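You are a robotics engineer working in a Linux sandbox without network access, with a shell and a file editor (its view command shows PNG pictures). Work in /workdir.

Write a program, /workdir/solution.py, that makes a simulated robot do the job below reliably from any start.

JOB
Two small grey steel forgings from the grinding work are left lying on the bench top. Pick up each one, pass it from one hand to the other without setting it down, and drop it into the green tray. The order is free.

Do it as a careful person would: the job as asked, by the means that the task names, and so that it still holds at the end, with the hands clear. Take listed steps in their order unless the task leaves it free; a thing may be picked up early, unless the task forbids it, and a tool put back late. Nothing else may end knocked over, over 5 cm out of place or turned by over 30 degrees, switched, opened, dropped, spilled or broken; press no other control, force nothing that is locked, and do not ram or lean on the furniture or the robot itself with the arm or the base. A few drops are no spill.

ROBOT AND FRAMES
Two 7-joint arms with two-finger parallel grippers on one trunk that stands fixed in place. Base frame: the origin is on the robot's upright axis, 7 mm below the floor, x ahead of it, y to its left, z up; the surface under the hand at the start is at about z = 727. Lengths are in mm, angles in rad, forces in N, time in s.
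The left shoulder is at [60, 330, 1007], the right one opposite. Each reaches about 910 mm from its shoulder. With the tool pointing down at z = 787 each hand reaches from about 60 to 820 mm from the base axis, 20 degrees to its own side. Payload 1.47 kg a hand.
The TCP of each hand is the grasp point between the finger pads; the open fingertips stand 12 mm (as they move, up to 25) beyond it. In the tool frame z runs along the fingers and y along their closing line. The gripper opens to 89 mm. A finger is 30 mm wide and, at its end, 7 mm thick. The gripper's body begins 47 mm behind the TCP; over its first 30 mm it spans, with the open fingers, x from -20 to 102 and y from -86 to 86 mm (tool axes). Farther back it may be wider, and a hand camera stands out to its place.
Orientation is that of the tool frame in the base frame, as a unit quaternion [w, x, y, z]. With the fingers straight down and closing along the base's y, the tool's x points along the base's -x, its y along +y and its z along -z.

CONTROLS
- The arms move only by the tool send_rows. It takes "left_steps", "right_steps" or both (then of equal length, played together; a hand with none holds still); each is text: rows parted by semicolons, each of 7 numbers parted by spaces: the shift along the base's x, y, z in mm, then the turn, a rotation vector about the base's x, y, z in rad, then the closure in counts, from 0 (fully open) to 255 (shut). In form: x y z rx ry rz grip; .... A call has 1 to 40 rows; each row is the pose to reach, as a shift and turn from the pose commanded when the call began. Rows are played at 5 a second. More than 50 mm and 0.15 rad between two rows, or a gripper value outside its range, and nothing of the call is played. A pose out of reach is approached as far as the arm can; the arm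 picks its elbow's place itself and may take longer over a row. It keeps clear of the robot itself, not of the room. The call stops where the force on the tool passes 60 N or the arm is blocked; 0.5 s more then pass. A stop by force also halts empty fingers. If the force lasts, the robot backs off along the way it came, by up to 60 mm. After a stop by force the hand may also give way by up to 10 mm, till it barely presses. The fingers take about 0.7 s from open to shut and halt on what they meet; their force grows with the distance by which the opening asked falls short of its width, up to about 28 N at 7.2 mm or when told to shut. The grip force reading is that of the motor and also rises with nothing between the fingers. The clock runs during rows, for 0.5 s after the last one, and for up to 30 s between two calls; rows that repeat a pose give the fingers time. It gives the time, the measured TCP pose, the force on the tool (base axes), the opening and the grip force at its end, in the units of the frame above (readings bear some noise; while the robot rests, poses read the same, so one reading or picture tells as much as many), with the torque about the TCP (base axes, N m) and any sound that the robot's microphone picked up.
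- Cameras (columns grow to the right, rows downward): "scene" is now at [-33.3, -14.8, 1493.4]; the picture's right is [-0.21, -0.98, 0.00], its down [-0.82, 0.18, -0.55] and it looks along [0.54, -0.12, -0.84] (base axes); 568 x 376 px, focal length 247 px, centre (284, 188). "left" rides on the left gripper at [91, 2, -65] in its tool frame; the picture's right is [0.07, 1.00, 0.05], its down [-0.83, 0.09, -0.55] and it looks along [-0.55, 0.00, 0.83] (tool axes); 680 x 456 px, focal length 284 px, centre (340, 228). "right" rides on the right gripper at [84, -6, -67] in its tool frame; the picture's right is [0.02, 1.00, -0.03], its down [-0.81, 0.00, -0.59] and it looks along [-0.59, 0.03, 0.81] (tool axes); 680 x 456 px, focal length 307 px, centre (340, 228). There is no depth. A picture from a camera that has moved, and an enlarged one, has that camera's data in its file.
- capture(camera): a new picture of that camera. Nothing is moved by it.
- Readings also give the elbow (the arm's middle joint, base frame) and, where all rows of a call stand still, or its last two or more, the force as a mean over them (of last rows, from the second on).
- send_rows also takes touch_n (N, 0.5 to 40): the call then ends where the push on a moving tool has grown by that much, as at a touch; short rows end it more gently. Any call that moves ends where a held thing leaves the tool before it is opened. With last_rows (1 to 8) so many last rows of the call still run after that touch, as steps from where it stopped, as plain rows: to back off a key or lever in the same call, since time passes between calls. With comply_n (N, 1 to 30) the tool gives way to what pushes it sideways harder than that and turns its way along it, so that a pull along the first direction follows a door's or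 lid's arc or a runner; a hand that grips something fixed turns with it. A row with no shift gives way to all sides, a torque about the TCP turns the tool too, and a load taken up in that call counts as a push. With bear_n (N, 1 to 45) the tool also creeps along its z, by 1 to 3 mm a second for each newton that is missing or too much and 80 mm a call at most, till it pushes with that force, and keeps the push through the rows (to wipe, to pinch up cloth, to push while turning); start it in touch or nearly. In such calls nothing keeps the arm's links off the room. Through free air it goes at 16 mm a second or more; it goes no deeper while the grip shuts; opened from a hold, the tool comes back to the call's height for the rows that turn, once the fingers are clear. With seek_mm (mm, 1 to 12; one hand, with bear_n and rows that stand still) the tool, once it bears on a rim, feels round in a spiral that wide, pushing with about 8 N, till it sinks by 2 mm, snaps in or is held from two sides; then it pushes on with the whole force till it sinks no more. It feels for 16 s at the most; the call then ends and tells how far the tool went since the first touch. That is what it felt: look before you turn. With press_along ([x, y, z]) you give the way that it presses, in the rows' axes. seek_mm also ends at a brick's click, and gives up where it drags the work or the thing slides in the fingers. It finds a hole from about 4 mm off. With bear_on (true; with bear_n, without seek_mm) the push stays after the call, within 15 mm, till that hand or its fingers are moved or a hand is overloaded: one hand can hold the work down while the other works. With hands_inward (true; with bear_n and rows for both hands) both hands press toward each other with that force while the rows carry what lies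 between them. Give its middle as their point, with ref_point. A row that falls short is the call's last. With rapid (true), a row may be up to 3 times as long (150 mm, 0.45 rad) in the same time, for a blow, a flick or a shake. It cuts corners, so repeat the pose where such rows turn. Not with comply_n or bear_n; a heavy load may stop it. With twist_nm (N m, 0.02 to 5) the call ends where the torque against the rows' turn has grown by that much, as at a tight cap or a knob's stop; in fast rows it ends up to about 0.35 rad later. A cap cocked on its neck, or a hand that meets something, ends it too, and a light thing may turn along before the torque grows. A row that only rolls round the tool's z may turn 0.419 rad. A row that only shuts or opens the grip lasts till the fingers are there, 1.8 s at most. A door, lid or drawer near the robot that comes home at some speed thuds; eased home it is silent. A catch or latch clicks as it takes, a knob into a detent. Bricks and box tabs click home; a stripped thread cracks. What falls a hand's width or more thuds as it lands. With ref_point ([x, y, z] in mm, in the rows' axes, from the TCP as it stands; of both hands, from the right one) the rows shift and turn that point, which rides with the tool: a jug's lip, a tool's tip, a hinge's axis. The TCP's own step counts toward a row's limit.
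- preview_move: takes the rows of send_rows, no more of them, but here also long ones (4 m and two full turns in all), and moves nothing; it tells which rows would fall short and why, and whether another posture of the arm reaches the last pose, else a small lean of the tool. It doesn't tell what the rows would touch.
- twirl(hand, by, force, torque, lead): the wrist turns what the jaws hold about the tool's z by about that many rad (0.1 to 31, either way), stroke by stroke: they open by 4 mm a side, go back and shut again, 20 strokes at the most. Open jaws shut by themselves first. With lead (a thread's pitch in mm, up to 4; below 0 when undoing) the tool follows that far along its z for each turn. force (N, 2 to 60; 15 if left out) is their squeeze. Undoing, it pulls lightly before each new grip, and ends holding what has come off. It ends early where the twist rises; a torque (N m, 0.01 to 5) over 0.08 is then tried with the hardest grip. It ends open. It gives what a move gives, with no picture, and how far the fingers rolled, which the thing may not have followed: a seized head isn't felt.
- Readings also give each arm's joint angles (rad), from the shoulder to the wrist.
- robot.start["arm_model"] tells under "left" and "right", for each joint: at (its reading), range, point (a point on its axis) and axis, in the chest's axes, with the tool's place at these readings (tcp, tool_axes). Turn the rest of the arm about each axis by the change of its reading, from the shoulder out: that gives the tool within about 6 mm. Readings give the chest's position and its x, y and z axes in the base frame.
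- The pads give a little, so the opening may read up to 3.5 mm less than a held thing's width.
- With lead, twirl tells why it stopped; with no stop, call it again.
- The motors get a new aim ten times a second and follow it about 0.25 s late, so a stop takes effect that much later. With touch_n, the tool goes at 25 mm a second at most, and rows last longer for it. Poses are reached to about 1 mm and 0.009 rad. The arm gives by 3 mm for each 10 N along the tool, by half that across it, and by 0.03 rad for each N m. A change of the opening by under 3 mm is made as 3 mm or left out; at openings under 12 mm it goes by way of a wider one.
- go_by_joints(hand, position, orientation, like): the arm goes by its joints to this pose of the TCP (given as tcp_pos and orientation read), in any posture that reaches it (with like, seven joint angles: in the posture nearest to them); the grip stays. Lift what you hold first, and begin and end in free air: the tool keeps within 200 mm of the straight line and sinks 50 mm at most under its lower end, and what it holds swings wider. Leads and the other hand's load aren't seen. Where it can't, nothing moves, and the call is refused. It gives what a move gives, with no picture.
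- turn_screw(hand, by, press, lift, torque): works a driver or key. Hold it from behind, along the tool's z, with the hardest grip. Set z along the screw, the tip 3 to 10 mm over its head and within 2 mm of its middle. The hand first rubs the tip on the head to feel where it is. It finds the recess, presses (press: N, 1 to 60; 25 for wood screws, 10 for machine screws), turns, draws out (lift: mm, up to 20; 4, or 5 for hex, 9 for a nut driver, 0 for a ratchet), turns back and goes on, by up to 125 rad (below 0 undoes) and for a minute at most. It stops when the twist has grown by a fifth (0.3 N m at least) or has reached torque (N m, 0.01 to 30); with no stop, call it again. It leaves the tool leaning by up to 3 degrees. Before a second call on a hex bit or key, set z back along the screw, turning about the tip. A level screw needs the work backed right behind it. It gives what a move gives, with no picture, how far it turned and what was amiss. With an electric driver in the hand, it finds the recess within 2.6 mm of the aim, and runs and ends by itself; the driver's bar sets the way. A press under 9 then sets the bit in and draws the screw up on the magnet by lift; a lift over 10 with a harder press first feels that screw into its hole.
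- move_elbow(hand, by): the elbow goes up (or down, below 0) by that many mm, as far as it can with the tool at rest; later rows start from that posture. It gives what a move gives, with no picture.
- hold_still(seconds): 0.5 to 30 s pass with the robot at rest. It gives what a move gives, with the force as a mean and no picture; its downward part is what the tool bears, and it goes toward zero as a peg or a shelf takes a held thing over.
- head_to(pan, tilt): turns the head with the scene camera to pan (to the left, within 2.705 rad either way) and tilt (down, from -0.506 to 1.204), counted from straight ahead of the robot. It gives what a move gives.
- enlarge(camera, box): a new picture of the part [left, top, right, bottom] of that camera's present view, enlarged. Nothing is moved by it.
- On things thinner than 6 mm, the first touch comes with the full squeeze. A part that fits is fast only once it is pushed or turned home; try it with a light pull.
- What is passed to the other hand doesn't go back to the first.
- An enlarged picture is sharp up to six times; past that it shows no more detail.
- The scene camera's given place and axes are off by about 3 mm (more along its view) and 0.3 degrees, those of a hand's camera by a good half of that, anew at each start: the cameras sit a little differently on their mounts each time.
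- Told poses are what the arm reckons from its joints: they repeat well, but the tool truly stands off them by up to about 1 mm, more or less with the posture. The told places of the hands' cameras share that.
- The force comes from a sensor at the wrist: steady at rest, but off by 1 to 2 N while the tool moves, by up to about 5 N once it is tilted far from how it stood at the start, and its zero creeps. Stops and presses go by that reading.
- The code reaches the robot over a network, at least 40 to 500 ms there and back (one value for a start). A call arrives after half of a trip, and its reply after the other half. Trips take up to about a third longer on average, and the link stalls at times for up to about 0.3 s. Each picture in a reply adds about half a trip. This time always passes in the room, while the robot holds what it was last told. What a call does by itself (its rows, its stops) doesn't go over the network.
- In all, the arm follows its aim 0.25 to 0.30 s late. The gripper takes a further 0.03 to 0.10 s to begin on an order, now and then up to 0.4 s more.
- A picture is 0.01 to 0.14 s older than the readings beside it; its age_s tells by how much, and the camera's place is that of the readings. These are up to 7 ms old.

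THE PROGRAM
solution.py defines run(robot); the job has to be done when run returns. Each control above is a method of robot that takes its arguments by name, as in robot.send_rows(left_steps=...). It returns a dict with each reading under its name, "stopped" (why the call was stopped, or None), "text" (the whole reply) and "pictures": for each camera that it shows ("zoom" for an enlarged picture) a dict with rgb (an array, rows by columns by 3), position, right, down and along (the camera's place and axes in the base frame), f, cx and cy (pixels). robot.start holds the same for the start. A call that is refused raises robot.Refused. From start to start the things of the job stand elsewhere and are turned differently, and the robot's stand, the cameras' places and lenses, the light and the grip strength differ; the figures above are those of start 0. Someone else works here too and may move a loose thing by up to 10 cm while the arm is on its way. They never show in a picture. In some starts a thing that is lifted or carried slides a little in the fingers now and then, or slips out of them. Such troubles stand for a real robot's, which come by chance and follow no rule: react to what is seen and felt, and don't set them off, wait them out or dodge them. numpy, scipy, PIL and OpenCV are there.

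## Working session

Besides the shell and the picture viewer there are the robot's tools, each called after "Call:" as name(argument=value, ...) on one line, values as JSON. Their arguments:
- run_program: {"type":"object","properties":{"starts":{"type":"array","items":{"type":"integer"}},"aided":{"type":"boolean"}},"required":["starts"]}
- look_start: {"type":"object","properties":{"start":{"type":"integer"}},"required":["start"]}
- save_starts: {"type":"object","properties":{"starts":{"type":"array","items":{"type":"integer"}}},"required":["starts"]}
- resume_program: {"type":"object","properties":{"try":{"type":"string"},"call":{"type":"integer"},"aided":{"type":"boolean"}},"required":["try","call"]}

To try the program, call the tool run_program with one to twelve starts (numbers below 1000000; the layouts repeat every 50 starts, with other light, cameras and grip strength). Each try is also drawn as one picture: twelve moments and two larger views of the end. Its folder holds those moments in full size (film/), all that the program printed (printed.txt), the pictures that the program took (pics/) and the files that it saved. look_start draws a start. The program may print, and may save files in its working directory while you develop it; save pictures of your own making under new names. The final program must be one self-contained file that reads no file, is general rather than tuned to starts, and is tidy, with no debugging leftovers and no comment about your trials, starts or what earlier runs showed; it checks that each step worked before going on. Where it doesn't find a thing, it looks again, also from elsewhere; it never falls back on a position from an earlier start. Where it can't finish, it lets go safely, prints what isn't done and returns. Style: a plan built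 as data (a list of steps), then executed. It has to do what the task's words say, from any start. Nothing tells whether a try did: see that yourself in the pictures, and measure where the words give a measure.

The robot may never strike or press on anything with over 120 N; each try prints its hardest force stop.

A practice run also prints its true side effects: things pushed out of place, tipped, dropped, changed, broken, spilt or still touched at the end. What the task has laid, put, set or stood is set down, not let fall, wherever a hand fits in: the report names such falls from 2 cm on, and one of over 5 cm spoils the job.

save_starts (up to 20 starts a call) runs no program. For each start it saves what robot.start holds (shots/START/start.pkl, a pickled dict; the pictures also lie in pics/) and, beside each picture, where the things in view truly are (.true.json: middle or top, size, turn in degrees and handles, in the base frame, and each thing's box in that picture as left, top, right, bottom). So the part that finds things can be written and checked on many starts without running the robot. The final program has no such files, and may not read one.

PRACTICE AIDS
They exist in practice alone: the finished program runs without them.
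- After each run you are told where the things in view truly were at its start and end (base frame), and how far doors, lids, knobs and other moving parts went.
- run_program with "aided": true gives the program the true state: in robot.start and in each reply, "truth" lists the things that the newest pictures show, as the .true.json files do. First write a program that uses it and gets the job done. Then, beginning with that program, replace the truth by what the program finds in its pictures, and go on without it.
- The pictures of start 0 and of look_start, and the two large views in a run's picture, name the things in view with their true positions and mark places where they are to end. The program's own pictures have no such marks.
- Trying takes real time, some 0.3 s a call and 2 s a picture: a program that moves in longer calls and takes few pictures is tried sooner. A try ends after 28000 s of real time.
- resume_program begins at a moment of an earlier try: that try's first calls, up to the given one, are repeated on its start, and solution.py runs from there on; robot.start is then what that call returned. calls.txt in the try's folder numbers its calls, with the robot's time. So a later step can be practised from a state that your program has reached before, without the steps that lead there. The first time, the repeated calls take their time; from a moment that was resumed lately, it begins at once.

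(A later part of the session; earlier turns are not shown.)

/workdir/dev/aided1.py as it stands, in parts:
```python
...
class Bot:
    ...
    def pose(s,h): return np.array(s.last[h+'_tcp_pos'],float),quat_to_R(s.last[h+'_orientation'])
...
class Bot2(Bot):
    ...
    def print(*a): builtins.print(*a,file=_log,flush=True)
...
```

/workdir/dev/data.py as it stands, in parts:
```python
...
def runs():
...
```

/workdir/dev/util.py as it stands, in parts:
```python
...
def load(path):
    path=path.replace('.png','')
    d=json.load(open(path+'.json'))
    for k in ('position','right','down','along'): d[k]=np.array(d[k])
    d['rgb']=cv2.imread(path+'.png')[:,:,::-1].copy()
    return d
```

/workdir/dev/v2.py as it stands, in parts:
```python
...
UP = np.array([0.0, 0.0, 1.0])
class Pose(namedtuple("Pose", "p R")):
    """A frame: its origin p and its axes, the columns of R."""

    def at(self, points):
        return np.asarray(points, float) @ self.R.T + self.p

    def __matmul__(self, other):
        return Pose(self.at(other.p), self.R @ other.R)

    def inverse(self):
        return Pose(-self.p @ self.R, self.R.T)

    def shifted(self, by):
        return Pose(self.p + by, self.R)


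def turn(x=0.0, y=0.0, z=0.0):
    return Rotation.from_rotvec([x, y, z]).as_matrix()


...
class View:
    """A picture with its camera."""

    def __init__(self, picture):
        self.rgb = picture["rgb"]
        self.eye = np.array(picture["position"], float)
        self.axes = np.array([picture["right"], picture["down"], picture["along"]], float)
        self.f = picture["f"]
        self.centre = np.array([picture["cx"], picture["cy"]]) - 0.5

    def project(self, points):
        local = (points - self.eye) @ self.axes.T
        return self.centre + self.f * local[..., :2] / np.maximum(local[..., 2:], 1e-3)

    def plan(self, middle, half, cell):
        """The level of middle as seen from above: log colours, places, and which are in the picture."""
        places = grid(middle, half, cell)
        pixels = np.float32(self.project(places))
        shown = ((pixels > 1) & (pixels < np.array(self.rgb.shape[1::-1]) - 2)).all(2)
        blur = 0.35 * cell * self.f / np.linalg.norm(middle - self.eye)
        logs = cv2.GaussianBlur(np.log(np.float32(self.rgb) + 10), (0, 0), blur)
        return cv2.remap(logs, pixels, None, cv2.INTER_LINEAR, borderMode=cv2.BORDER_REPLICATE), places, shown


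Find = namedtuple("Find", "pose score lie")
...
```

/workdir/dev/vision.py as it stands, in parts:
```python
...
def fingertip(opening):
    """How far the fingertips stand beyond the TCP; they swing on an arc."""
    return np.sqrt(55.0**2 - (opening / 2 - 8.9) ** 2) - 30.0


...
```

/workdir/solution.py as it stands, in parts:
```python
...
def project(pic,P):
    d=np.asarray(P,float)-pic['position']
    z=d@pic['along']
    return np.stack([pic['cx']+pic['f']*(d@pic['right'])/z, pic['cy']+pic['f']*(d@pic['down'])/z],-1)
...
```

```bash
cd /workdir && cat >> dev/v2.py <<'E'


TRAY_SIZE = np.array([190.0, 125.0, 28.0])
def tint(logs):
    """How much greener than red, and than blue, colours are."""
    return logs[..., 1:2] - logs[..., ::2]

def bench_tint(view, middle):
    logs, _, shown = view.plan(middle, 300, 5)
    return np.median(tint(logs)[shown], axis=0)

def spot_tray(view, neutral, middle, half, prior=None):
    cell = 2.5
    logs, places, shown = view.plan(middle + TRAY_SIZE[2] / 2 * UP, half, cell)
    tints = tint(logs) - neutral
    green = shown & (tints.min(2) > 0.07)
    light = logs.mean(2) > np.median(logs.mean(2)[shown]) - 0.5
    votes = np.float32(green) - (shown & light & (tints.min(2) < 0.03))
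    sight = (view.eye - middle) / (view.eye - middle)[2]
    corners = TRAY_SIZE * (np.indices((2, 2, 2)).reshape(3, 8).T - 0.5)
    best = Find(None, -np.inf,0)
    for yaw in np.linspace(0, np.pi, 60, endpoint=False):
        box = corners @ turn(z=yaw).T
        outline = cv2.convexHull(np.int32(16 * (60 + (box - box[:, 2:] * sight)[:, :2] / cell)))
        shape = cv2.fillConvexPoly(np.zeros((121, 121), np.float32), outline, 1, shift=4)
        scores = cv2.filter2D(votes, -1, shape / shape.sum(), borderType=cv2.BORDER_CONSTANT)
        peak = np.unravel_index(scores.argmax(), scores.shape)
        if scores[peak] > best.score:
            best = Find(Pose(np.r_[places[peak][:2], middle[2]], turn(z=yaw)), scores[peak],0)
    spot_tray.dbg=(logs,votes)
    return best
E
cat > /tmp/f.py <<'E'
import sys,time; sys.path.insert(0,'dev')
from v2 import *; from data import *
np.set_printoptions(precision=2,suppress=True,linewidth=200)
ims=[]
for r in runs():
    N={c:bench_tint(View(load(r['d']+'/pics/000_'+c)),np.array([560,0,722.])) for c in ('left','right','scene')}
    tc=np.r_[r['tray']['centre'][:2],r['zt']]
    def rep(f): 
        l,v=spot_tray.dbg
        ims.append(np.vstack([cv2.resize(np.uint8(np.clip(np.exp(l)-10,0,255))[:,:,::-1],(160,160)),cv2.resize(np.uint8(np.dstack([v]*3)*127+127),(160,160))]))
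        return '%.2f %s %d |'%(f.score,np.round(f.pose.p-tc)[:2],(np.degrees(np.arctan2(f.pose.R[1,0],f.pose.R[0,0]))-r['tray']['yaw']+90)%180-90)
    t0=time.time()
    out=[rep(spot_tray(View(load(r['scene'])),N['scene'],np.array([520,0,r['zt']]),450)),round(time.time()-t0,1)]
    for per in r['per']:
        A=per[0].split('_')[-1][:-4]; B=per[-1].split('_')[-1][:-4]
        out.append(bench_tint(View(load(per[0])),np.array([700,0,722.]))-N[A])
        out.append(rep(spot_tray(View(load(per[-2])),N[B],tc,220)))
    print(r['d'][-8:],*out)
cv2.imwrite('/tmp/m.png',np.vstack([np.hstack(ims[i:i+11]) for i in range(0,44,11)]))
E
python /tmp/f.py
```

```text
6_start1 0.90 [ 2. -7.] 1 | 0.2 [ 0.   -0.01] 0.50 [-10.   2.] -1 | [ 0.   -0.01] 0.81 [-2.  0.] -1 |
6_start2 0.41 [ 1. -2.] 4 | 0.2 [ 0. -0.] 0.55 [ 5. -5.] 1 | [ 0.   -0.01] 0.49 [-8. 10.] 1 |
6_start3 0.90 [2. 1.] 3 | 0.2 [ 0.01 -0.01] 0.69 [  2. -10.] 0 | [-0. -0.] 0.66 [-2. 12.] 3 |
6_start4 0.77 [-4. -2.] 4 | 0.2 [-0. -0.] 0.63 [-10.   0.] -2 | [ 0. -0.] 0.59 [-10.   5.] -2 |
6_start5 0.81 [ 4. -3.] 3 | 0.2 [ 0.01 -0.02] 0.63 [-2.  5.] -3 | [-0.  0.] 0.56 [-5.  5.] 0 |
6_start6 0.74 [-0.  1.] -3 | 0.2
_start10 0.89 [ 4. -0.] -1 | 0.2 [0. 0.] 0.78 [-10.   0.] 2 | [0. 0.] 0.75 [-10.   2.] -1 |
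_start11 0.94 [-5.  2.] -1 | 0.2 [-0. -0.] 0.91 [-5. 10.] -1 | [-0.  0.] 0.71 [-5.  8.] 1 |
_start12 0.84 [-4.  0.] 1 | 0.2 [ 0. -0.] 0.79 [-8.  8.] 1 | [-0.  0.] 0.66 [-8. 10.] -2 |
_start13 0.46 [-6.  2.] -1 | 0.2 [ 0. -0.] 0.79 [-10.   8.] -1 | [ 0. -0.] 0.66 [-10.   5.] -1 |
_start14 0.78 [2. 5.] 0 | 0.2 [ 0. -0.] 0.85 [-10.  10.] 0 | [-0. -0.] 0.67 [-10.   8.] 0 |
_start15 0.86 [ 2. -4.] 0 | 0.2 [-0.  0.] 0.74 [-10.   8.] 0 | [-0.01  0.  ] 0.76 [-8.  8.] 0 |
_start16 0.76 [ 1. -2.] -1 | 0.2 [ 0. -0.] 0.94 [-5. 10.] -1 | [-0.  0.] 0.79 [-5. 10.] -1 |
_start18 0.88 [ 9. -5.] 1 | 0.2 [ 0. -0.] 0.80 [-15.   5.] 1 | [-0.   -0.01] 0.60 [-8. -5.] -2 |
7_start7 0.80 [ 2. -6.] 1 | 0.2 [ 0. -0.] 0.80 [-10.  12.] -1 | [-0. -0.] 0.76 [-10.  10.] -1 |
7_start9 0.86 [5. 1.] 0 | 0.2 [ 0. -0.] 0.81 [-8.  8.] 0 | [-0. -0.] 0.83 [-8. 10.] 0 |
```

View /tmp/m.png

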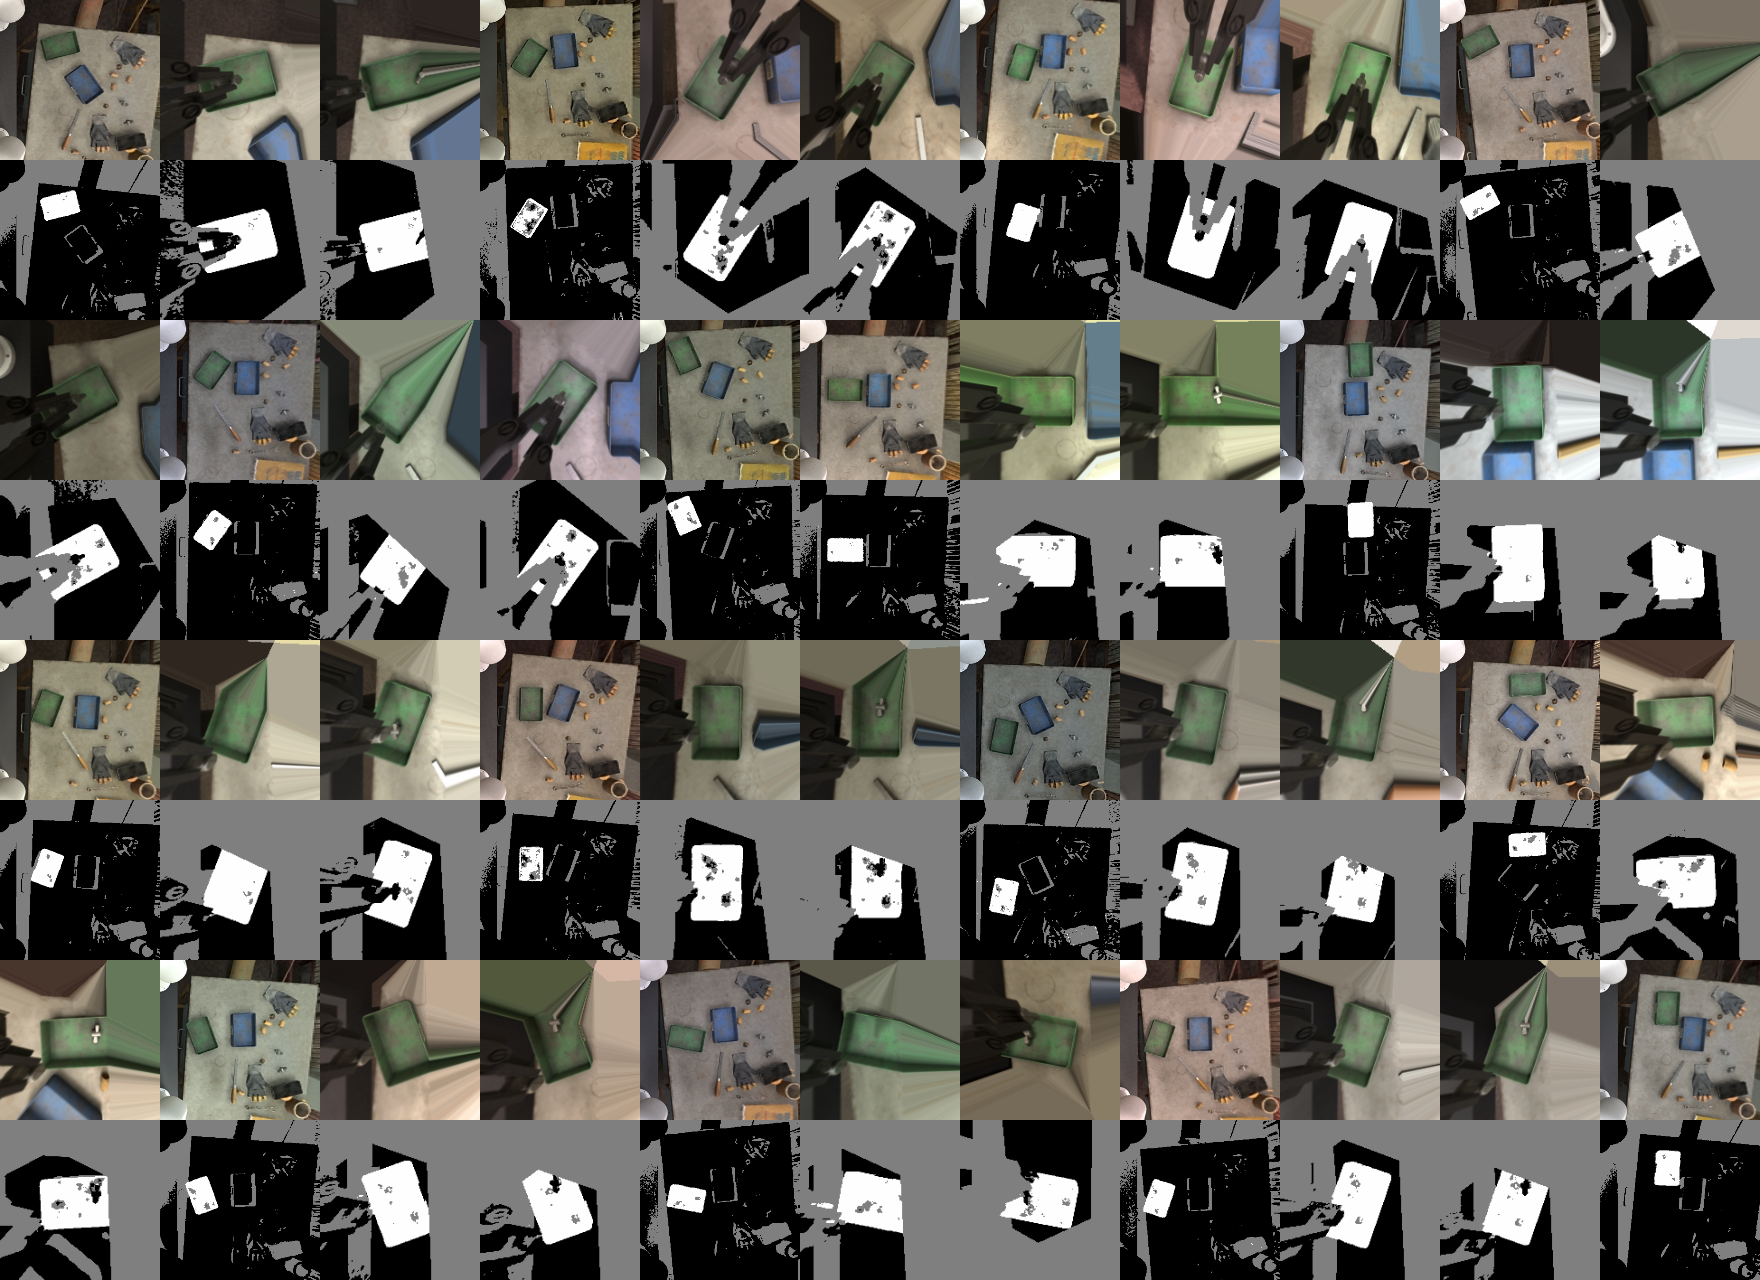

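```bash
cd /workdir && cat > dev/main.py <<'E'
"""Pick up two steel forgings, pass each to the other hand, and drop it into the green tray.

The forgings are found by comparing pictures with a drawing of their shape, the tray by its colour
and size. One hand takes a forging by its boss, at a corner of the fingers, so that one of its arms
stands out; the hands meet in a V, and the other takes that arm. PLAN, at the end, lists the steps.
Lengths are in mm, angles in rad, forces in N.
"""
from collections import namedtuple
from itertools import product

import cv2
import numpy as np
from scipy import ndimage
from scipy.spatial import ConvexHull
from scipy.spatial.transform import Rotation


class Setback(Exception):
    """A step did not work."""


# ---------------------------------------------------------------------------- geometry

X, Y, UP = np.eye(3)
SIGNS = (-1, 1)


class Pose(namedtuple("Pose", "p R")):
    """A frame: its origin p and its axes, the columns of R."""

    def at(self, points):
        return np.asarray(points, float) @ self.R.T + self.p

    def local(self, points):
        return (points - self.p) @ self.R

    def shifted(self, by):
        return Pose(self.p + by, self.R)

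    def slid(self, by):
        """Shifted along its own axes."""
        return Pose(self.at(by), self.R)


def turn(x=0.0, y=0.0, z=0.0):
    return Rotation.from_rotvec([x, y, z]).as_matrix()


def unit(v):
    return v / np.linalg.norm(v, axis=-1, keepdims=True)


def apart(a, b):
    """The distance as seen from above."""
    return np.linalg.norm((a - b)[..., :2], axis=-1)


def bearing(v):
    return np.arctan2(v[1], v[0])


def on_level(eye, points, z):
    """Where the lines of sight through these points meet the level z."""
    return eye + (points - eye) * (z - eye[2]) / (points - eye)[..., 2:]


def grid(middle, half, cell):
    steps = cell * np.arange(-round(half / cell), round(half / cell) + 1)
    return middle + steps[None, :, None] * X + steps[:, None, None] * Y


# ---------------------------------------------------------------------------- the things

def forging_solids():
    """The planes round the convex pieces of a forging's body and of its flash.

    In its frame, x runs along its two arms and y along the boss between them.
    """
    angles = np.linspace(0, 2 * np.pi, 20, endpoint=False)
    ring = np.column_stack([np.sin(angles), np.cos(angles)])

    def arm(end, radius, root, half_width, layers):
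        return [(x, y, sign * z) for longer, wider, z in layers for sign in SIGNS
                for x, y in [*(end + ring[::2] * (radius + longer, radius + wider)),
                             *(root + np.outer(SIGNS, (0, half_width + wider)))]]

    thick = ((-21.0, -4.0), 5.5, (-4.0, -2.0), 4.4)
    thin = ((19.8, 4.0), 6.7, (4.0, 2.3), 4.8)
    boss = [(r * x, sign * y, r * z) for x, z in ring for r, y in ((7.6, 12), (6.6, 13)) for sign in SIGNS]
    seam = [np.multiply(signs, corner) for signs in product(SIGNS, repeat=3)
            for corner in ((9.2, 11.5, 0.5), (6.5, 14.1, 0.5))]
    body = [boss, arm(*thick, [(0, 0, 4.3), (-1.2, -1.2, 5.5)]), arm(*thin, [(0, 0, 2.6), (-1.2, -1.2, 3.8)])]
    flash = [seam, arm(*thick, [(0.2, 1.4, 0.5)]), arm(*thin, [(0.8, 1.4, 0.5)])]
    return [[np.unique(np.float32(ConvexHull(piece).equations.round(4)), axis=0) for piece in pieces]
            for pieces in (body, flash)]


BODY, FLASH = forging_solids()

# The ways a forging can lie: on either face, or on either end of its boss.
Lie = namedtuple("Lie", "R height")
LIES = [Lie(turn(y=0.12), 7.5), Lie(turn(y=0.12) @ turn(x=np.pi), 7.5),
        Lie(turn(x=np.pi / 2), 13.0), Lie(turn(x=-np.pi / 2), 13.0)]

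# The ways to pick one up. In the forging's frame: the closing line, its width along that, and the
# handle that is left for the other hand (or its opposite). Along the picking tool's x: where the
# forging's middle sits, and how far the other hand's fingertips come. The lowest cost is tried first.
Grip = namedtuple("Grip", "across width handle seat bite cost")
GRIPS = [Grip(across=(0, 1, 0), width=26.0, handle=(19, 3.5, 0), seat=-9.0, bite=-18.0, cost=0.0),
         Grip(across=(0, 0, 1), width=15.0, handle=(19, 3.5, 0), seat=-8.0, bite=-18.0, cost=0.0),
         Grip(across=(1, 0, 0), width=53.0, handle=(0, 4, 0), seat=-6.0, bite=0.0, cost=0.5)]

TRAY_SIZE = np.array([190.0, 125.0, 28.0])
TRAY_SPOTS = [(-48.0, 0.0, 3.0), (48.0, 0.0, 3.0)]  # on its floor


# ---------------------------------------------------------------------------- vision

Find = namedtuple("Find", "score pose lie")


class View:
    """A picture with its camera."""

    def __init__(self, picture):
        self.logs = np.log(np.float32(picture["rgb"]) + 10)
        self.size = np.array(self.logs.shape[1::-1])
        self.eye = np.array(picture["position"], float)
        self.axes = np.array([picture["right"], picture["down"], picture["along"]], float)
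        self.f = picture["f"]
        self.centre = np.array([picture["cx"], picture["cy"]]) - 0.5

    def project(self, points):
        local = (points - self.eye) @ self.axes.T
        return self.centre + self.f * local[..., :2] / np.maximum(local[..., 2:], 1.0)

    def plan(self, middle, half, cell):
        """The level of middle as if seen from above: log colours, places, and which of them show."""
        places = grid(middle, half, cell)
        pixels = np.float32(self.project(places))
        shown = ((pixels > 1) & (pixels < self.size - 2)).all(2)
        smooth = blur(self.logs, 0.35 * cell * self.f / np.linalg.norm(middle - self.eye))
        return cv2.remap(smooth, pixels, None, cv2.INTER_LINEAR, borderMode=cv2.BORDER_REPLICATE), places, shown


def blur(image, sigma):
    return cv2.GaussianBlur(np.float32(image), (0, 0), sigma)


def detail(shades, cell):
    """What is left of a plan view without its grain and its broad shading."""
    return blur(shades, 0.9 / cell) - blur(shades, 4 / cell)


def cast(solids, origins, rays):
    """How far rays go till they enter one of the convex solids, and its normal there."""
    origins, rays = np.float32(origins), np.float32(rays)
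    depth = np.full((origins + rays).shape[:-1], np.inf)
    normals = np.zeros((*depth.shape, 3))
    for planes in solids:
        rate = rays @ planes[:, :3].T
        rate[rate == 0] = 1e-6
        reach = -(origins @ planes[:, :3].T + planes[:, 3]) / rate
        entries = np.where(rate < 0, reach, -np.inf)
        entry = entries.max(-1)
        hit = entry < np.minimum(depth, np.where(rate < 0, np.inf, reach).min(-1))
        depth[hit], normals[hit] = entry[hit], planes[entries[hit].argmax(-1), :3]
    return depth, normals


def draw_forging(pose, lie, eye, cell):
    """How a lying forging looks from eye, in a plan view through its middle, and the cells that count."""
    places = grid(pose.p, 36, cell)
    rays = unit(places - eye)
    body, normals = cast(BODY, pose.local(eye), rays @ pose.R)
    flash, _ = cast(FLASH, pose.local(eye), rays @ pose.R)
    overhead, _ = cast(BODY + FLASH, pose.local(on_level(eye, places, pose.p[2] - lie.height)), UP @ pose.R)
    normals = normals @ pose.R.T
    mirrored = rays - 2 * (normals * rays).sum(2, keepdims=True) * normals
    steel = 0.44 * mirrored[..., 2] - 0.26  # bright where it mirrors the ceiling
    shadow = -0.84 * blur(overhead < np.inf, 4 / cell)
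    shades = np.select([body < flash, flash < np.inf], [steel, -0.6], shadow)
    near = ndimage.distance_transform_edt(np.minimum(body, flash) == np.inf) * cell < 6
    return detail(shades, cell), near


def correlate(picture, drawing, mask):
    """The correlation of a drawing with the picture round each cell; faint patterns count less."""
    def mean(image, weights):
        return cv2.filter2D(image, -1, np.float32(weights / mask.sum()))

    drawing = mask * (drawing - drawing[mask].mean()) / drawing[mask].std()
    return mean(picture, drawing) / np.sqrt(mean(picture**2, mask) - mean(picture, mask) ** 2 + 0.04**2)


def match_forging(view, place, half, cell, lies, yaws, count=1):
    """The best matches for a forging that lies around place, on its level."""
    top, chosen, tried = -1.0, 0, []
    for lie in lies:
        middle = place + lie.height * UP
        logs, places, shown = view.plan(middle, half, cell)
        picture = detail(logs.mean(2), cell) * shown
        for yaw in yaws:
            R = turn(z=yaw) @ lie.R
            scores = correlate(picture, *draw_forging(Pose(middle, R), lie, view.eye, cell))
            top, chosen = np.maximum(top, scores), np.where(scores > top, len(tried), chosen)
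            tried.append((places, R, lie))
    finds = []
    for _ in range(count):
        peak = np.unravel_index(top.argmax(), top.shape)
        places, R, lie = tried[chosen[peak]]
        finds.append(Find(top[peak], Pose(places[peak], R), lie))
        top[apart(places, places[peak]) < 28] = -1
    return finds


def refine(view, find, half=45):
    """A closer match, either way round."""
    yaws = bearing(find.pose.R[:, 0]) + np.add.outer([0, np.pi], np.linspace(-0.18, 0.18, 7)).ravel()
    return match_forging(view, find.pose.p - find.lie.height * UP, half, 0.9, [find.lie], yaws)[0]


def spot_forgings(view, place, half, least):
    """The things around place that match a forging with this score at least, best first."""
    rough = match_forging(view, place, half, 1.3, LIES, np.linspace(0, np.pi, 16, endpoint=False), count=6)
    finds = []
    for find in sorted((refine(view, find) for find in rough), key=lambda find: -find.score):
        if find.score >= least and all(apart(find.pose.p, other.pose.p) > 15 for other in finds):
            finds.append(find)
    return finds


def triangulate(eyes, points):
    """Where two lines of sight meet, and by how much they miss each other."""
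    rays = unit(np.subtract(points, eyes))
    lengths = np.linalg.lstsq(rays.T * (1, -1), eyes[1] - eyes[0], rcond=None)[0]
    ends = eyes + rays * lengths[:, None]
    return ends.mean(0), np.linalg.norm(ends[0] - ends[1])


def tint(logs):
    """How much greener than red, and than blue, colours are."""
    return logs[..., 1:2] - logs[..., ::2]


def bench_tint(view, place):
    """The tint that a camera gives to the grey bench top."""
    logs, _, shown = view.plan(place, 300, 5)
    return np.median(tint(logs)[shown], axis=0)


def bare_room(view, neutral, place):
    """Places on the bench, and how far it is bare round each."""
    cell = 4
    logs, places, shown = view.plan(place, 300, cell)
    shades = logs.mean(2)
    bare = shown & (np.abs(tint(logs) - neutral).max(2) < 0.1) & (np.abs(shades - np.median(shades)) < 0.3)
    return places, ndimage.distance_transform_edt(ndimage.median_filter(bare, 3)) * cell


def spot_tray(view, neutral, place, half):
    """The pose of the green tray that stands around place, or None. It may be partly hidden."""
    cell = 2.5
    rim = place + TRAY_SIZE[2] * UP
    logs, places, shown = view.plan(rim, half, cell)
    greenness, shades = (tint(logs) - neutral).min(2), logs.mean(2)
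    green = ndimage.binary_fill_holes(shown & (greenness > 0.06))
    other = shown & ~green & (greenness < 0.03) & (shades > np.median(shades) - 0.5)
    votes = np.float32(green) - other
    corners = TRAY_SIZE * list(product((-0.5, 0.5), (-0.5, 0.5), (0, 1)))
    best, tray = 0.3, None
    for yaw in np.linspace(0, np.pi, 60, endpoint=False):
        outline = (on_level(view.eye, Pose(place, turn(z=yaw)).at(corners), rim[2]) - rim)[:, :2] / cell
        shape = cv2.fillConvexPoly(np.zeros((121, 121)), cv2.convexHull(np.int32(outline + 60.5)), 1)
        scores = blur(cv2.filter2D(votes, -1, shape / shape.sum(), borderType=cv2.BORDER_CONSTANT), 2)
        peak = np.unravel_index(scores.argmax(), scores.shape)
        if scores[peak] > best:
            best, tray = scores[peak], Pose(places[peak] - rim + place, turn(z=yaw))
    return tray


# ---------------------------------------------------------------------------- the robot

SIDE = {"left": 1, "right": -1}
OTHER = {"left": "right", "right": "left"}
SHOULDER = {hand: np.array([60.0, 330.0 * side, 1007.0]) for hand, side in SIDE.items()}
ELBOW_UP = [-0.25, -0.35, 0.0, 2.5, 0.0, 0.67, 0.0]
OPEN, SHUT = 88.7, 0.0
THINNEST = 4.0  # shut fingers that read less are empty


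def tool_axes(heading=0.0, tilt=0.0):
    """Fingers down and camera toward the heading, then the fingertips swung that way by tilt."""
    return turn(z=heading) @ turn(y=-tilt) @ turn(x=np.pi)


def fingertip(opening):
    """How far the fingertips stand beyond the TCP; they swing on an arc."""
    return np.sqrt(55.0**2 - (opening / 2 - 8.9) ** 2) - 30.0


def in_reach(hand, pose):
    """Whether the wrist, 247 behind the TCP and 76 off the tool's axis, is within the arm's length."""
    shoulder = pose.local(SHOULDER[hand])
    return np.hypot(np.hypot(*shoulder[:2]) - 76, shoulder[2] + 247) < 635


PARKED = {hand: Pose(np.array([430.0, 430.0 * side, 960.0]), tool_axes(0.25 * side, 0.3))
          for hand, side in SIDE.items()}


class Rig:
    """The robot's controls in terms of poses and openings."""

    def __init__(self, robot):
        self.robot = robot
        self.readings = robot.start
        self.aim = {hand: self.pose(hand) for hand in SIDE}
        self.opening = {hand: OPEN for hand in SIDE}

    def pose(self, hand):
        return Pose(np.array(self.readings[f"{hand}_tcp_pos"], float),
                    Rotation.from_quat(np.roll(self.readings[f"{hand}_orientation"], -1)).as_matrix())

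    def width(self, hand):
        return self.readings[f"{hand}_gripper_width"]

    def holds(self, hand):
        return self.opening[hand] == SHUT and self.width(hand) > THINNEST

    def rows(self, hand, goals, step=40.0):
        """The rows that lead through the goals on straight lines."""
        start = last = self.aim[hand]
        closure = round(255 * (1 - self.opening[hand] / OPEN))
        rows = []
        for goal in goals:
            shift, swing = goal.p - last.p, Rotation.from_matrix(goal.R @ last.R.T).as_rotvec()
            count = int(max(np.linalg.norm(shift) / step, np.linalg.norm(swing) / 0.125)) + 1
            for share in np.arange(1, count + 1) / count:
                turned = Rotation.from_matrix(turn(*share * swing) @ last.R @ start.R.T).as_rotvec()
                row = [*(last.p + share * shift - start.p), *turned]
                rows.append(" ".join(f"{value:.4f}" for value in row) + f" {closure}")
            last = goal
        return {f"{hand}_steps": "; ".join(rows)}

    def can_move(self, hand, *goals):
        return "fall short" not in self.robot.preview_move(**self.rows(hand, goals))["text"]

    def send(self, hand, goals, step, slack, **options):
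        """Moves through the goals, and tells why if the hand did not get there."""
        self.readings = self.robot.send_rows(**self.rows(hand, goals, step), **options)
        short = np.linalg.norm(self.pose(hand).p - goals[-1].p) > slack
        trouble = self.readings["stopped"] or ("it fell short" if short else None)
        self.aim[hand] = self.pose(hand) if trouble else goals[-1]
        return trouble

    def move(self, hand, *goals, opening=None, step=40.0, slack=5.0):
        if opening is not None:
            self.opening[hand] = opening
        trouble = self.send(hand, goals, step, slack)
        if trouble:
            raise Setback(f"the {hand} hand stopped: {trouble}")

    def set_fingers(self, hand, opening):
        self.move(hand, self.aim[hand], opening=opening, slack=np.inf)

    def lower(self, hand, by, force=4.0):
        """Goes down gently, and tells whether a touch stopped it."""
        return bool(self.send(hand, [self.aim[hand].shifted(-by * UP)], max(3.0, by / 39), 5.0, touch_n=force))

    def rise(self, hand, z):
        """Goes straight up, if the hand is lower than z."""
        if self.aim[hand].p[2] < z:
            self.move(hand, self.aim[hand].shifted((z - self.aim[hand].p[2]) * UP), slack=25.0)

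    def park(self, hand):
        """Takes a hand that is in free air out of the way, and out of the scene camera's view."""
        goal = PARKED[hand]
        if self.aim[hand] is not goal:
            self.readings = self.robot.go_by_joints(
                hand=hand, position=goal.p.tolist(), like=ELBOW_UP,
                orientation=np.roll(Rotation.from_matrix(goal.R).as_quat(), 1).tolist())
            self.aim[hand] = self.pose(hand)
            if np.linalg.norm(self.aim[hand].p - goal.p) > 5:
                raise Setback(f"the {hand} hand did not get out of the way")
            self.aim[hand] = goal

    def view(self, camera):
        return View(self.robot.capture(camera=camera)["pictures"][camera])

    def zoom(self, scene, place):
        """The scene camera's view of the bench round a place, enlarged."""
        half = 0.16 * scene.f * scene.size / scene.size[1]
        middle = np.clip(scene.project(place), half, scene.size - half)
        box = [int(value) for value in (*(middle - half), *(middle + half))]
        return View(self.robot.enlarge(camera="scene", box=box)["pictures"]["zoom"])


# ---------------------------------------------------------------------------- the job

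ROUGH_BENCH_Z = 727.0  # as the job tells it; serves only till the bench has been touched
CLEAR = 130.0  # at this height over the bench a hand passes over everything on it
BENCH_MIDDLE = (560, 0)
HEAD_AIMS = [(0.0, 0.9), (-0.4, 1.0), (0.4, 1.0)]
ZOOM_PLACES = [(760, 60), (430, -200), (430, 200), (740, -330), (740, 450)]
SWEEP_PLACES = list(product((780, 580, 380), (130, -130, 390)))
LIKELY, SURE = 0.6, 0.68  # match scores

Grasp = namedtuple("Grasp", "cost hand grip pose handle")


class Job:
    """The steps of the plan, and what is known between them."""

    def __init__(self, robot):
        self.robot = robot
        self.rig = Rig(robot)
        self.bench_z = ROUGH_BENCH_Z
        self.touches = []  # heights of what the forgings lay on
        self.neutral = {camera: bench_tint(View(picture), self.on_bench(BENCH_MIDDLE))
                        for camera, picture in robot.start["pictures"].items()}
        self.scene = self.tray = self.meeting = None
        self.delivered = []  # where the forgings lie that were passed and dropped into the tray
        self.tried = []  # place and grip of each attempt to pick one up
        self.forging = self.grasp = self.last_seen = None
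        self.passed = False

    def on_bench(self, place):
        return np.array([place[0], place[1], self.bench_z])

    def in_tray(self, point):
        return (np.abs(self.tray.local(point)[:2]) < TRAY_SIZE[:2] / 2).all()

    def park(self, hand):
        self.rig.rise(hand, self.bench_z + CLEAR)
        self.rig.park(hand)

    def look_down(self, hand, place, aside=0.0, height=190.0):
        """A picture from a hand's camera, from over a place or as near to that as the arm gets."""
        self.park(OTHER[hand])
        R = tool_axes(bearing(place - SHOULDER[hand]), np.interp(apart(place, SHOULDER[hand]), (350, 650), (0.1, 0.6)))
        pose = Pose(self.on_bench(place) + height * UP, R).slid([-88, aside, 67])
        while not in_reach(hand, pose):
            pose = pose.shifted(10 * unit(SHOULDER[hand] - pose.p))
        self.rig.move(hand, pose, opening=OPEN, slack=100.0)
        return self.rig.view(hand)

    # -- finding things

    def clear_hands(self):
        for hand in SIDE:
            self.park(hand)

    def find_tray(self):
        for pan, tilt in HEAD_AIMS:
            self.robot.head_to(pan=pan, tilt=tilt)
            self.scene = self.rig.view("scene")
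            self.tray = spot_tray(self.scene, self.neutral["scene"], self.on_bench(BENCH_MIDDLE), 520)
            if self.tray:
                return
        raise Setback("the green tray is not to be seen")

    def places_to_look(self):
        """Where a forging may be: where it was last, where the scene camera sees one, then everywhere."""
        if self.last_seen is not None:
            yield self.on_bench(self.last_seen)
        for place in map(self.on_bench, ZOOM_PLACES):
            self.clear_hands()
            for find in spot_forgings(self.rig.zoom(self.scene, place), place, 290, LIKELY):
                if self.is_wanted(find):
                    yield self.on_bench(find.pose.p)
        yield from map(self.on_bench, SWEEP_PLACES)

    def tries_at(self, find):
        return [grip for place, grip in self.tried if apart(place, find.pose.p) < 15]

    def is_wanted(self, find):
        near = min(apart(find.pose.p, shoulder) for shoulder in SHOULDER.values()) < 930
        return near and not self.in_tray(find.pose.p) and len(self.tries_at(find)) < 4

    def inspect(self, place):
        """The forging nearest to a place, located from two sides by a hand's camera, or None."""
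        hand = "left" if place[1] > 0 else "right"
        eyes, points = [], []
        for aside in (-35, 35, -35, 35):
            view = self.look_down(hand, place, aside)
            finds = [find for find in spot_forgings(view, place, 170, LIKELY) if self.is_wanted(find)]
            if not finds:
                return None
            find = min(finds, key=lambda find: apart(find.pose.p, place))
            eyes.append(view.eye)
            points.append(find.pose.p)
            if len(eyes) > 1 and apart(*eyes[-2:]) > 45 and apart(find.pose.p, place) < 25:
                middle, miss = triangulate(eyes[-2:], points[-2:])
                if find.score >= SURE and miss < 3 and -25 < middle[2] - self.bench_z < 60:
                    return find._replace(pose=Pose(middle, find.pose.R))
            place = self.on_bench(find.pose.p)
        return None

    def find_forging(self):
        for place in self.places_to_look():
            self.forging = self.inspect(place)
            if self.forging:
                self.last_seen = self.forging.pose.p
                return
        raise Setback("no forging is to be seen on the bench")

    # -- picking up

    def grasps(self):
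        """The ways to take the forging, each with the least tilt of the tool that reaches it."""
        _, part, lie = self.forging
        for hand, grip, sign in product(SIDE, GRIPS, SIGNS):
            across = part.R @ grip.across
            handle = part.R @ grip.handle
            if max(abs(across[2]), abs(unit(handle)[2])) > 0.5:
                continue
            for tilt in np.arange(0.1, 0.96, 0.025):
                # The fingers' lower corner, at x = -15, stays 1 above what the forging lies on.
                depth = (lie.height - 1 - (grip.seat + 15) * np.sin(tilt)) / np.cos(tilt)
                seat = np.array([grip.seat, 0, fingertip(grip.width) - depth])
                pose = Pose(part.p, tool_axes(bearing(across) + sign * np.pi / 2, tilt)).slid(-seat)
                if in_reach(hand, pose) and pose.R[:2, 0] @ (part.p - SHOULDER[hand])[:2] >= 0:
                    goes_back = self.passed and hand != self.grasp.hand
                    cost = (tilt + apart(part.p, SHOULDER[hand]) / 5000 + grip.cost
                            + self.tries_at(self.forging).count(grip) + 2 * goes_back)
                    lever = handle @ pose.R
                    yield Grasp(cost, hand, grip, pose, -np.sign(lever[0]) * lever * (1, 0, 1))
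                    break

    def reach_for_forging(self):
        for grasp in sorted(self.grasps(), key=lambda grasp: grasp.cost):
            over = grasp.pose.shifted(80 * UP)
            self.park(OTHER[grasp.hand])
            if self.rig.can_move(grasp.hand, over, grasp.pose):
                break
        else:
            self.tried.append((self.forging.pose.p, None))
            raise Setback("the forging is out of reach")
        self.grasp = grasp
        play = 9 if self.tries_at(self.forging) else 15
        self.rig.move(grasp.hand, over, grasp.pose.shifted(40 * UP), opening=grasp.grip.width + play)
        now = refine(self.rig.view(grasp.hand), self.forging)
        if now.score < LIKELY or apart(now.pose.p, self.forging.pose.p) > 6:
            raise Setback("the forging is no longer where it was")

    def pick_up(self):
        rig, (_, hand, grip, pose, _) = self.rig, self.grasp
        self.tried.append((self.forging.pose.p, grip))
        if not rig.lower(hand, rig.aim[hand].p[2] - pose.p[2] + 14):
            raise Setback("the fingers found nothing under the forging")
        floor = rig.pose(hand).at([-15, 0, fingertip(rig.opening[hand])])[2]
        higher = floor - (self.forging.pose.p[2] - self.forging.lie.height)
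        if higher > 7:
            raise Setback("something is in the fingers' way")
        self.touches.append(floor)
        self.bench_z = min(self.touches)
        rig.move(hand, pose.shifted(higher * UP))
        rig.set_fingers(hand, SHUT)
        if abs(rig.width(hand) - grip.width) > 3.5:
            rig.set_fingers(hand, min(OPEN, max(rig.width(hand), grip.width) + 9))
            raise Setback("the fingers did not close squarely on the forging")
        self.carry(hand, pose.shifted(70 * UP))

    def carry(self, hand, *goals, **options):
        try:
            self.rig.move(hand, *goals, **options)
        finally:
            self.last_seen = self.rig.pose(hand).at([0, 0, 25])
        if not self.rig.holds(hand):
            raise Setback(f"the forging slipped out of the {hand} hand")

    # -- passing

    def hold_out(self):
        """Carries the forging over a bare place that both hands reach, away from the tray."""
        _, giver, _, pose, _ = self.grasp
        places, room = bare_room(self.scene, self.neutral["scene"], self.on_bench(BENCH_MIDDLE))
        to_tray = apart(places, self.tray.p)
        merit = np.minimum(room, 70) + np.minimum(to_tray, 220) - 0.1 * (apart(places, pose.p) + to_tray)
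        between = apart(places, self.on_bench(BENCH_MIDDLE)) < 170
        self.meeting = places[between][merit[between].argmax()]
        offered = Pose(self.meeting + 110 * UP, tool_axes(SIDE[giver] * np.pi / 2, -np.pi / 4))
        offered = offered.slid(-pose.local(self.forging.pose.p))
        self.carry(giver, Pose((self.rig.aim[giver].p + offered.p) / 2, tool_axes()), offered)

    def take_over(self):
        """The other hand shuts on the handle, at right angles to the first."""
        rig, (_, giver, grip, pose, handle) = self.rig, self.grasp
        taker, offered = OTHER[giver], rig.aim[giver]
        level = Pose(offered.at([grip.bite - fingertip(SHUT + 11), 0, pose.local(self.forging.pose.p)[2]]),
                     turn(x=SIDE[giver] * np.pi / 4) @ tool_axes())
        slanted = level.shifted(handle[2] * offered.R[:, 2])
        rig.move(taker, slanted.slid([0, 0, -60]), opening=50)
        if not rig.holds(giver):
            raise Setback(f"the forging slipped out of the {giver} hand")
        rig.move(taker, slanted, step=15)
        rig.set_fingers(taker, SHUT)
        if rig.holds(taker) and handle[2] < -6:
            # A handle that slants wedges the fingers: swing it into line with them and take it anew.
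            swing = offered.R @ [-np.linalg.norm(handle) - handle[0], 0, 7]
            rig.move(taker, level.shifted(swing), level.shifted(swing), level, step=4, slack=np.inf)
            if rig.holds(giver):
                rig.move(taker, level, level, level, opening=24, slack=np.inf)
                rig.set_fingers(taker, SHUT)
        if not rig.holds(taker):
            raise Setback(f"the {taker} hand missed the forging")

    def let_go(self):
        rig, giver = self.rig, self.grasp.hand
        rig.set_fingers(giver, self.grasp.grip.width + 25)
        self.passed = True
        rig.move(giver, rig.aim[giver].slid([30, 0, -70]))
        if not rig.holds(OTHER[giver]):
            raise Setback("the forging fell as it was passed")
        self.park(giver)

    # -- dropping

    def release_pose(self, hand):
        """The forging slants, so that it lands flat, its lower end just over the tray's emptier half."""
        def merit(spot):
            return min((apart(spot, other) for other in self.delivered), default=-apart(spot, self.meeting))

        spot = max(self.tray.at(TRAY_SPOTS), key=merit)
        return Pose(spot + 27 * UP, self.rig.aim[hand].R).slid([0, 0, -34])

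    def carry_to_tray(self):
        hand = OTHER[self.grasp.hand]
        self.tray = Pose(self.on_bench(self.tray.p), self.tray.R)
        for _ in range(4):
            self.carry(hand, self.release_pose(hand).shifted(70 * UP))
            tray = spot_tray(self.rig.view(hand), self.neutral[hand], self.tray.p, 240)
            if tray:
                self.tray = tray
                if apart(self.release_pose(hand).p, self.rig.aim[hand].p) < 25:
                    return
            else:
                self.find_tray()
        raise Setback("the tray is not under the hand")

    def drop(self):
        rig, hand = self.rig, OTHER[self.grasp.hand]
        self.carry(hand, self.release_pose(hand).shifted(30 * UP))
        rig.lower(hand, 30, force=3.0)
        rig.set_fingers(hand, 40)
        rig.move(hand, rig.aim[hand].slid([0, 0, -30]))
        rig.rise(hand, self.bench_z + CLEAR)

    def check_tray(self):
        hand = OTHER[self.grasp.hand]
        view = self.look_down(hand, self.tray.p, height=240)
        self.tray = spot_tray(view, self.neutral[hand], self.tray.p, 240) or self.tray
        inside = [find.pose.p for find in spot_forgings(view, self.tray.p, 120, LIKELY) if self.in_tray(find.pose.p)]
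        if len(inside) <= len(self.delivered):
            raise Setback("the forging is not to be seen in the tray")
        self.delivered, self.last_seen, self.passed = inside, None, False

    # -- after a setback

    def back_out(self):
        """Parts the hands, sets down what one of them holds, and leaves both clear of the bench."""
        rig = self.rig
        hands = [OTHER[self.grasp.hand], self.grasp.hand] if self.grasp else list(SIDE)
        if np.linalg.norm(rig.aim["left"].p - rig.aim["right"].p) < 100:
            free = next(hand for hand in hands if rig.holds(OTHER[hand]) or not rig.holds(hand))
            rig.set_fingers(free, 70)
            rig.move(free, rig.aim[free].slid([0, 0, -70]), slack=25.0)
        for hand in sorted(hands, key=rig.holds):
            if rig.holds(hand):
                place = self.forging.pose.p if self.meeting is None else self.meeting
                rig.rise(hand, self.bench_z + 100)
                rig.move(hand, Pose(self.on_bench(place) + 100 * UP, rig.aim[hand].R if self.passed else tool_axes()))
                rig.lower(hand, 100)
                rig.set_fingers(hand, rig.width(hand) + 12)
            self.park(hand)


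# ---------------------------------------------------------------------------- the plan

ONE_FORGING = [Job.clear_hands, Job.find_tray, Job.find_forging, Job.reach_for_forging, Job.pick_up,
               Job.hold_out, Job.take_over, Job.let_go, Job.carry_to_tray, Job.drop, Job.check_tray]

PLAN = [("pass the first forging and drop it into the green tray", ONE_FORGING),
        ("pass the second forging and drop it into the green tray", ONE_FORGING),
        ("take the hands clear", [Job.clear_hands])]
ATTEMPTS = 6


def run(robot):
    job = Job(robot)
    for goal, steps in PLAN:
        for _ in range(ATTEMPTS):
            try:
                for step in steps:
                    step(job)
                break
            except (Setback, robot.Refused) as setback:
                print(f"Setback: {setback}")
                job.back_out()
        else:
            print(f"Not done: {goal}")
E
cat > dev/debug.py <<'E'


# ======================= development logging
import builtins, time as _time, traceback
np.set_printoptions(precision=1, suppress=True, linewidth=220)
_log = open('log.txt', 'w')
def _p(*a): builtins.print(*a, file=_log, flush=True)
def print(*a):
    builtins.print(*[str(x)[:160] for x in a]); _p('PRINT', *a)
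class _Spy:
    def __init__(s, r): s._r = r; s.start = r.start; s.Refused = r.Refused; s.n = 0; s.last = r.start; s.truth = r.start.get('truth', [])
    def __getattr__(s, name):
        f = getattr(s._r, name)
        def g(**kw):
            r = f(**kw); s.n += 1
            if 'left_tcp_pos' in r and name != 'preview_move':
                s.last = r
                h = kw.get('hand') or ('left' if 'left_steps' in kw else 'right')
                _p('  #%d' % s.n, r['time'], name, h, np.array(r[h + '_tcp_pos']), 'w', r['left_gripper_width'], r['right_gripper_width'], 'F', r[h + '_force'], (r['stopped'] or '')[:150],
                   [(k, r[k]) for k in r if k not in s.start and 'allow' not in k and 'mean' not in k] or '')
            else: _p('  #%d' % s.n, name, kw.get('camera', ''), r['text'][:150] if name == 'preview_move' else '')
            if r.get('truth'):
                s.truth = r['truth']; out = []
                for t in s.truth:
                    if 'forging' in t['name']:
                        for h in ('left', 'right'):
                            l = Pose(np.array(s.last[h + '_tcp_pos']), Rotation.from_quat(np.roll(s.last[h + '_orientation'], -1)).as_matrix()).local(np.array(t['centre']))
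                            if np.linalg.norm(l) < 50: out.append('in %s %s' % (h, l))
                T = sorted((t['name'][:5], list(t['centre']), t.get('yaw'), t.get('tilt')) for t in s.truth if 'forging' in t['name'] or 'green tray' in t['name'])
                new = [t for t in T if t not in s.__dict__.setdefault('seen', [])]; s.seen += new
                if out or new: _p('        T', *out, *new)
            return r
        return g
def _wrap(name):
    f = globals()[name]
    def g(*a, **k):
        t = _time.process_time(); r = f(*a, **k)
        def d(x):
            if isinstance(x, Find): return '%.2f%s %s %d' % (x.score, 'FfSs'[[l is x.lie for l in LIES].index(True)], x.pose.p, np.degrees(bearing(x.pose.R[:, 0])))
            if isinstance(x, Pose): return '%s %d' % (x.p, np.degrees(bearing(x.R[:, 0])))
            if isinstance(x, list): return '; '.join(map(d, x))
            return str(x)
        if name == 'refine': _ref.append('%.2f' % r.score)
        if name != 'refine' or traceback.extract_stack()[-2].name == 'reach_for_forging':
            _p('     ', name, '%.1fs' % (_time.process_time() - t), d(r), ' '.join(_ref) if name == 'spot_forgings' else ''); _ref.clear()
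        return r
    globals()[name] = g
_ref = []
for _n in ('spot_forgings', 'spot_tray', 'triangulate', 'refine'): _wrap(_n)
HOOKS = {}
def _step(f):
    def g(job):
        _p(f.__name__)
        if f.__name__ in HOOKS: HOOKS[f.__name__](job)
        r = f(job)
        if f.__name__ == 'reach_for_forging': _p('      grasp', job.grasp.hand, job.grasp.grip.width, 'tilt %.2f' % np.arccos(-job.grasp.pose.R[2, 2]), 'seat', job.grasp.pose.local(job.forging.pose.p), 'handle', job.grasp.handle)
        if f.__name__ == 'pick_up': _p('      floor %.1f stereo %.1f' % (job.touches[-1], job.forging.pose.p[2] - job.forging.lie.height))
        if f.__name__ == 'hold_out': _p('      meeting', job.meeting)
        return r
    g.__name__ = f.__name__
    return g
ONE_FORGING[:] = [_step(f) for f in ONE_FORGING]
Job.back_out = _step(Job.back_out)
_run = run
def run(robot):
    _run(_Spy(robot))
E
cat dev/main.py dev/debug.py > solution.py; cd /tmp && python -c "import sys; sys.path.insert(0,'/workdir'); import solution"
```

```text
(no output)
```

Call:
run_program(starts=[19], aided=true)

```text
start 19: the program ran to its end; ended at 151 s after 70 calls; force stops 0; side effects: none; picture: runs/009_start19/film.png
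truly, at the start (base frame, mm): rocker forging middle [777.0, 181.0, 721.0], turned -38.0 degrees; green tray for ground parts middle [556.0, -220.0, 727.0], turned 161.0 degrees; rocker forging middle [758.0, 93.0, 721.0], turned 13.0 degrees; flat file middle [466.0, 283.0, 721.0], turned -124.0 degrees; taped finger guard middle [541.0, 320.0, 721.0], turned -42.0 degrees; left work glove middle [625.0, 269.0, 720.0]; blue tray for rough parts middle [573.0, 17.0, 727.0], turned -115.0 degrees; blackened wad of tape middle [681.0, 136.0, 721.0], turned -36.0 degrees; taped finger guard middle [697.0, -72.0, 721.0], turned 25.0 degrees
truly, at the end (base frame, mm): rocker forging middle [601.0, -251.0, 725.0], turned 86.0 degrees; green tray for ground parts middle [556.0, -220.0, 727.0], turned 161.0 degrees; rocker forging middle [518.0, -216.0, 725.0], turned 82.0 degrees; flat file middle [466.0, 283.0, 721.0], turned -124.0 degrees; taped finger guard middle [541.0, 320.0, 721.0], turned -42.0 degrees; left work glove middle [625.0, 269.0, 720.0]; spanner middle [677.0, 406.0, 717.0], turned 7.0 degrees; left bench drawer middle [348.0, 552.0, 603.0], slid to 0.0 (shut 0.0, open 280.0); folded lime sack middle [712.0, 563.0, 717.0], its own corners [[565.0, 623.0, 714.0], [564.0, 622.0, 716.0], [567.0, 622.0, 718.0], [568.0, 624.0, 720.0]], 26% lying open; mobile phone middle [779.0, 301.0, 742.0], turned -103.0 degrees; orange tape roll middle [782.0, 325.0, 725.0], turned -85.0 degrees; phone side key middle [781.0, 262.0, 742.0], slid to -0.0 (shut 0.0, open 1.0)
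truly, parts that move: left bench drawer slides from 0 (shut) to 280 (open) mm: 0 at the start, 0 to 0 on the way, 0 at the end; phone side key slides from 0 (shut) to 1 (open) mm: -0 at the start, -0 to -0 on the way, -0 at the end; right bench drawer slides from 0 (shut) to 280 (open) mm: 0 at the start, 0 to 0 on the way, 0 at the end
```

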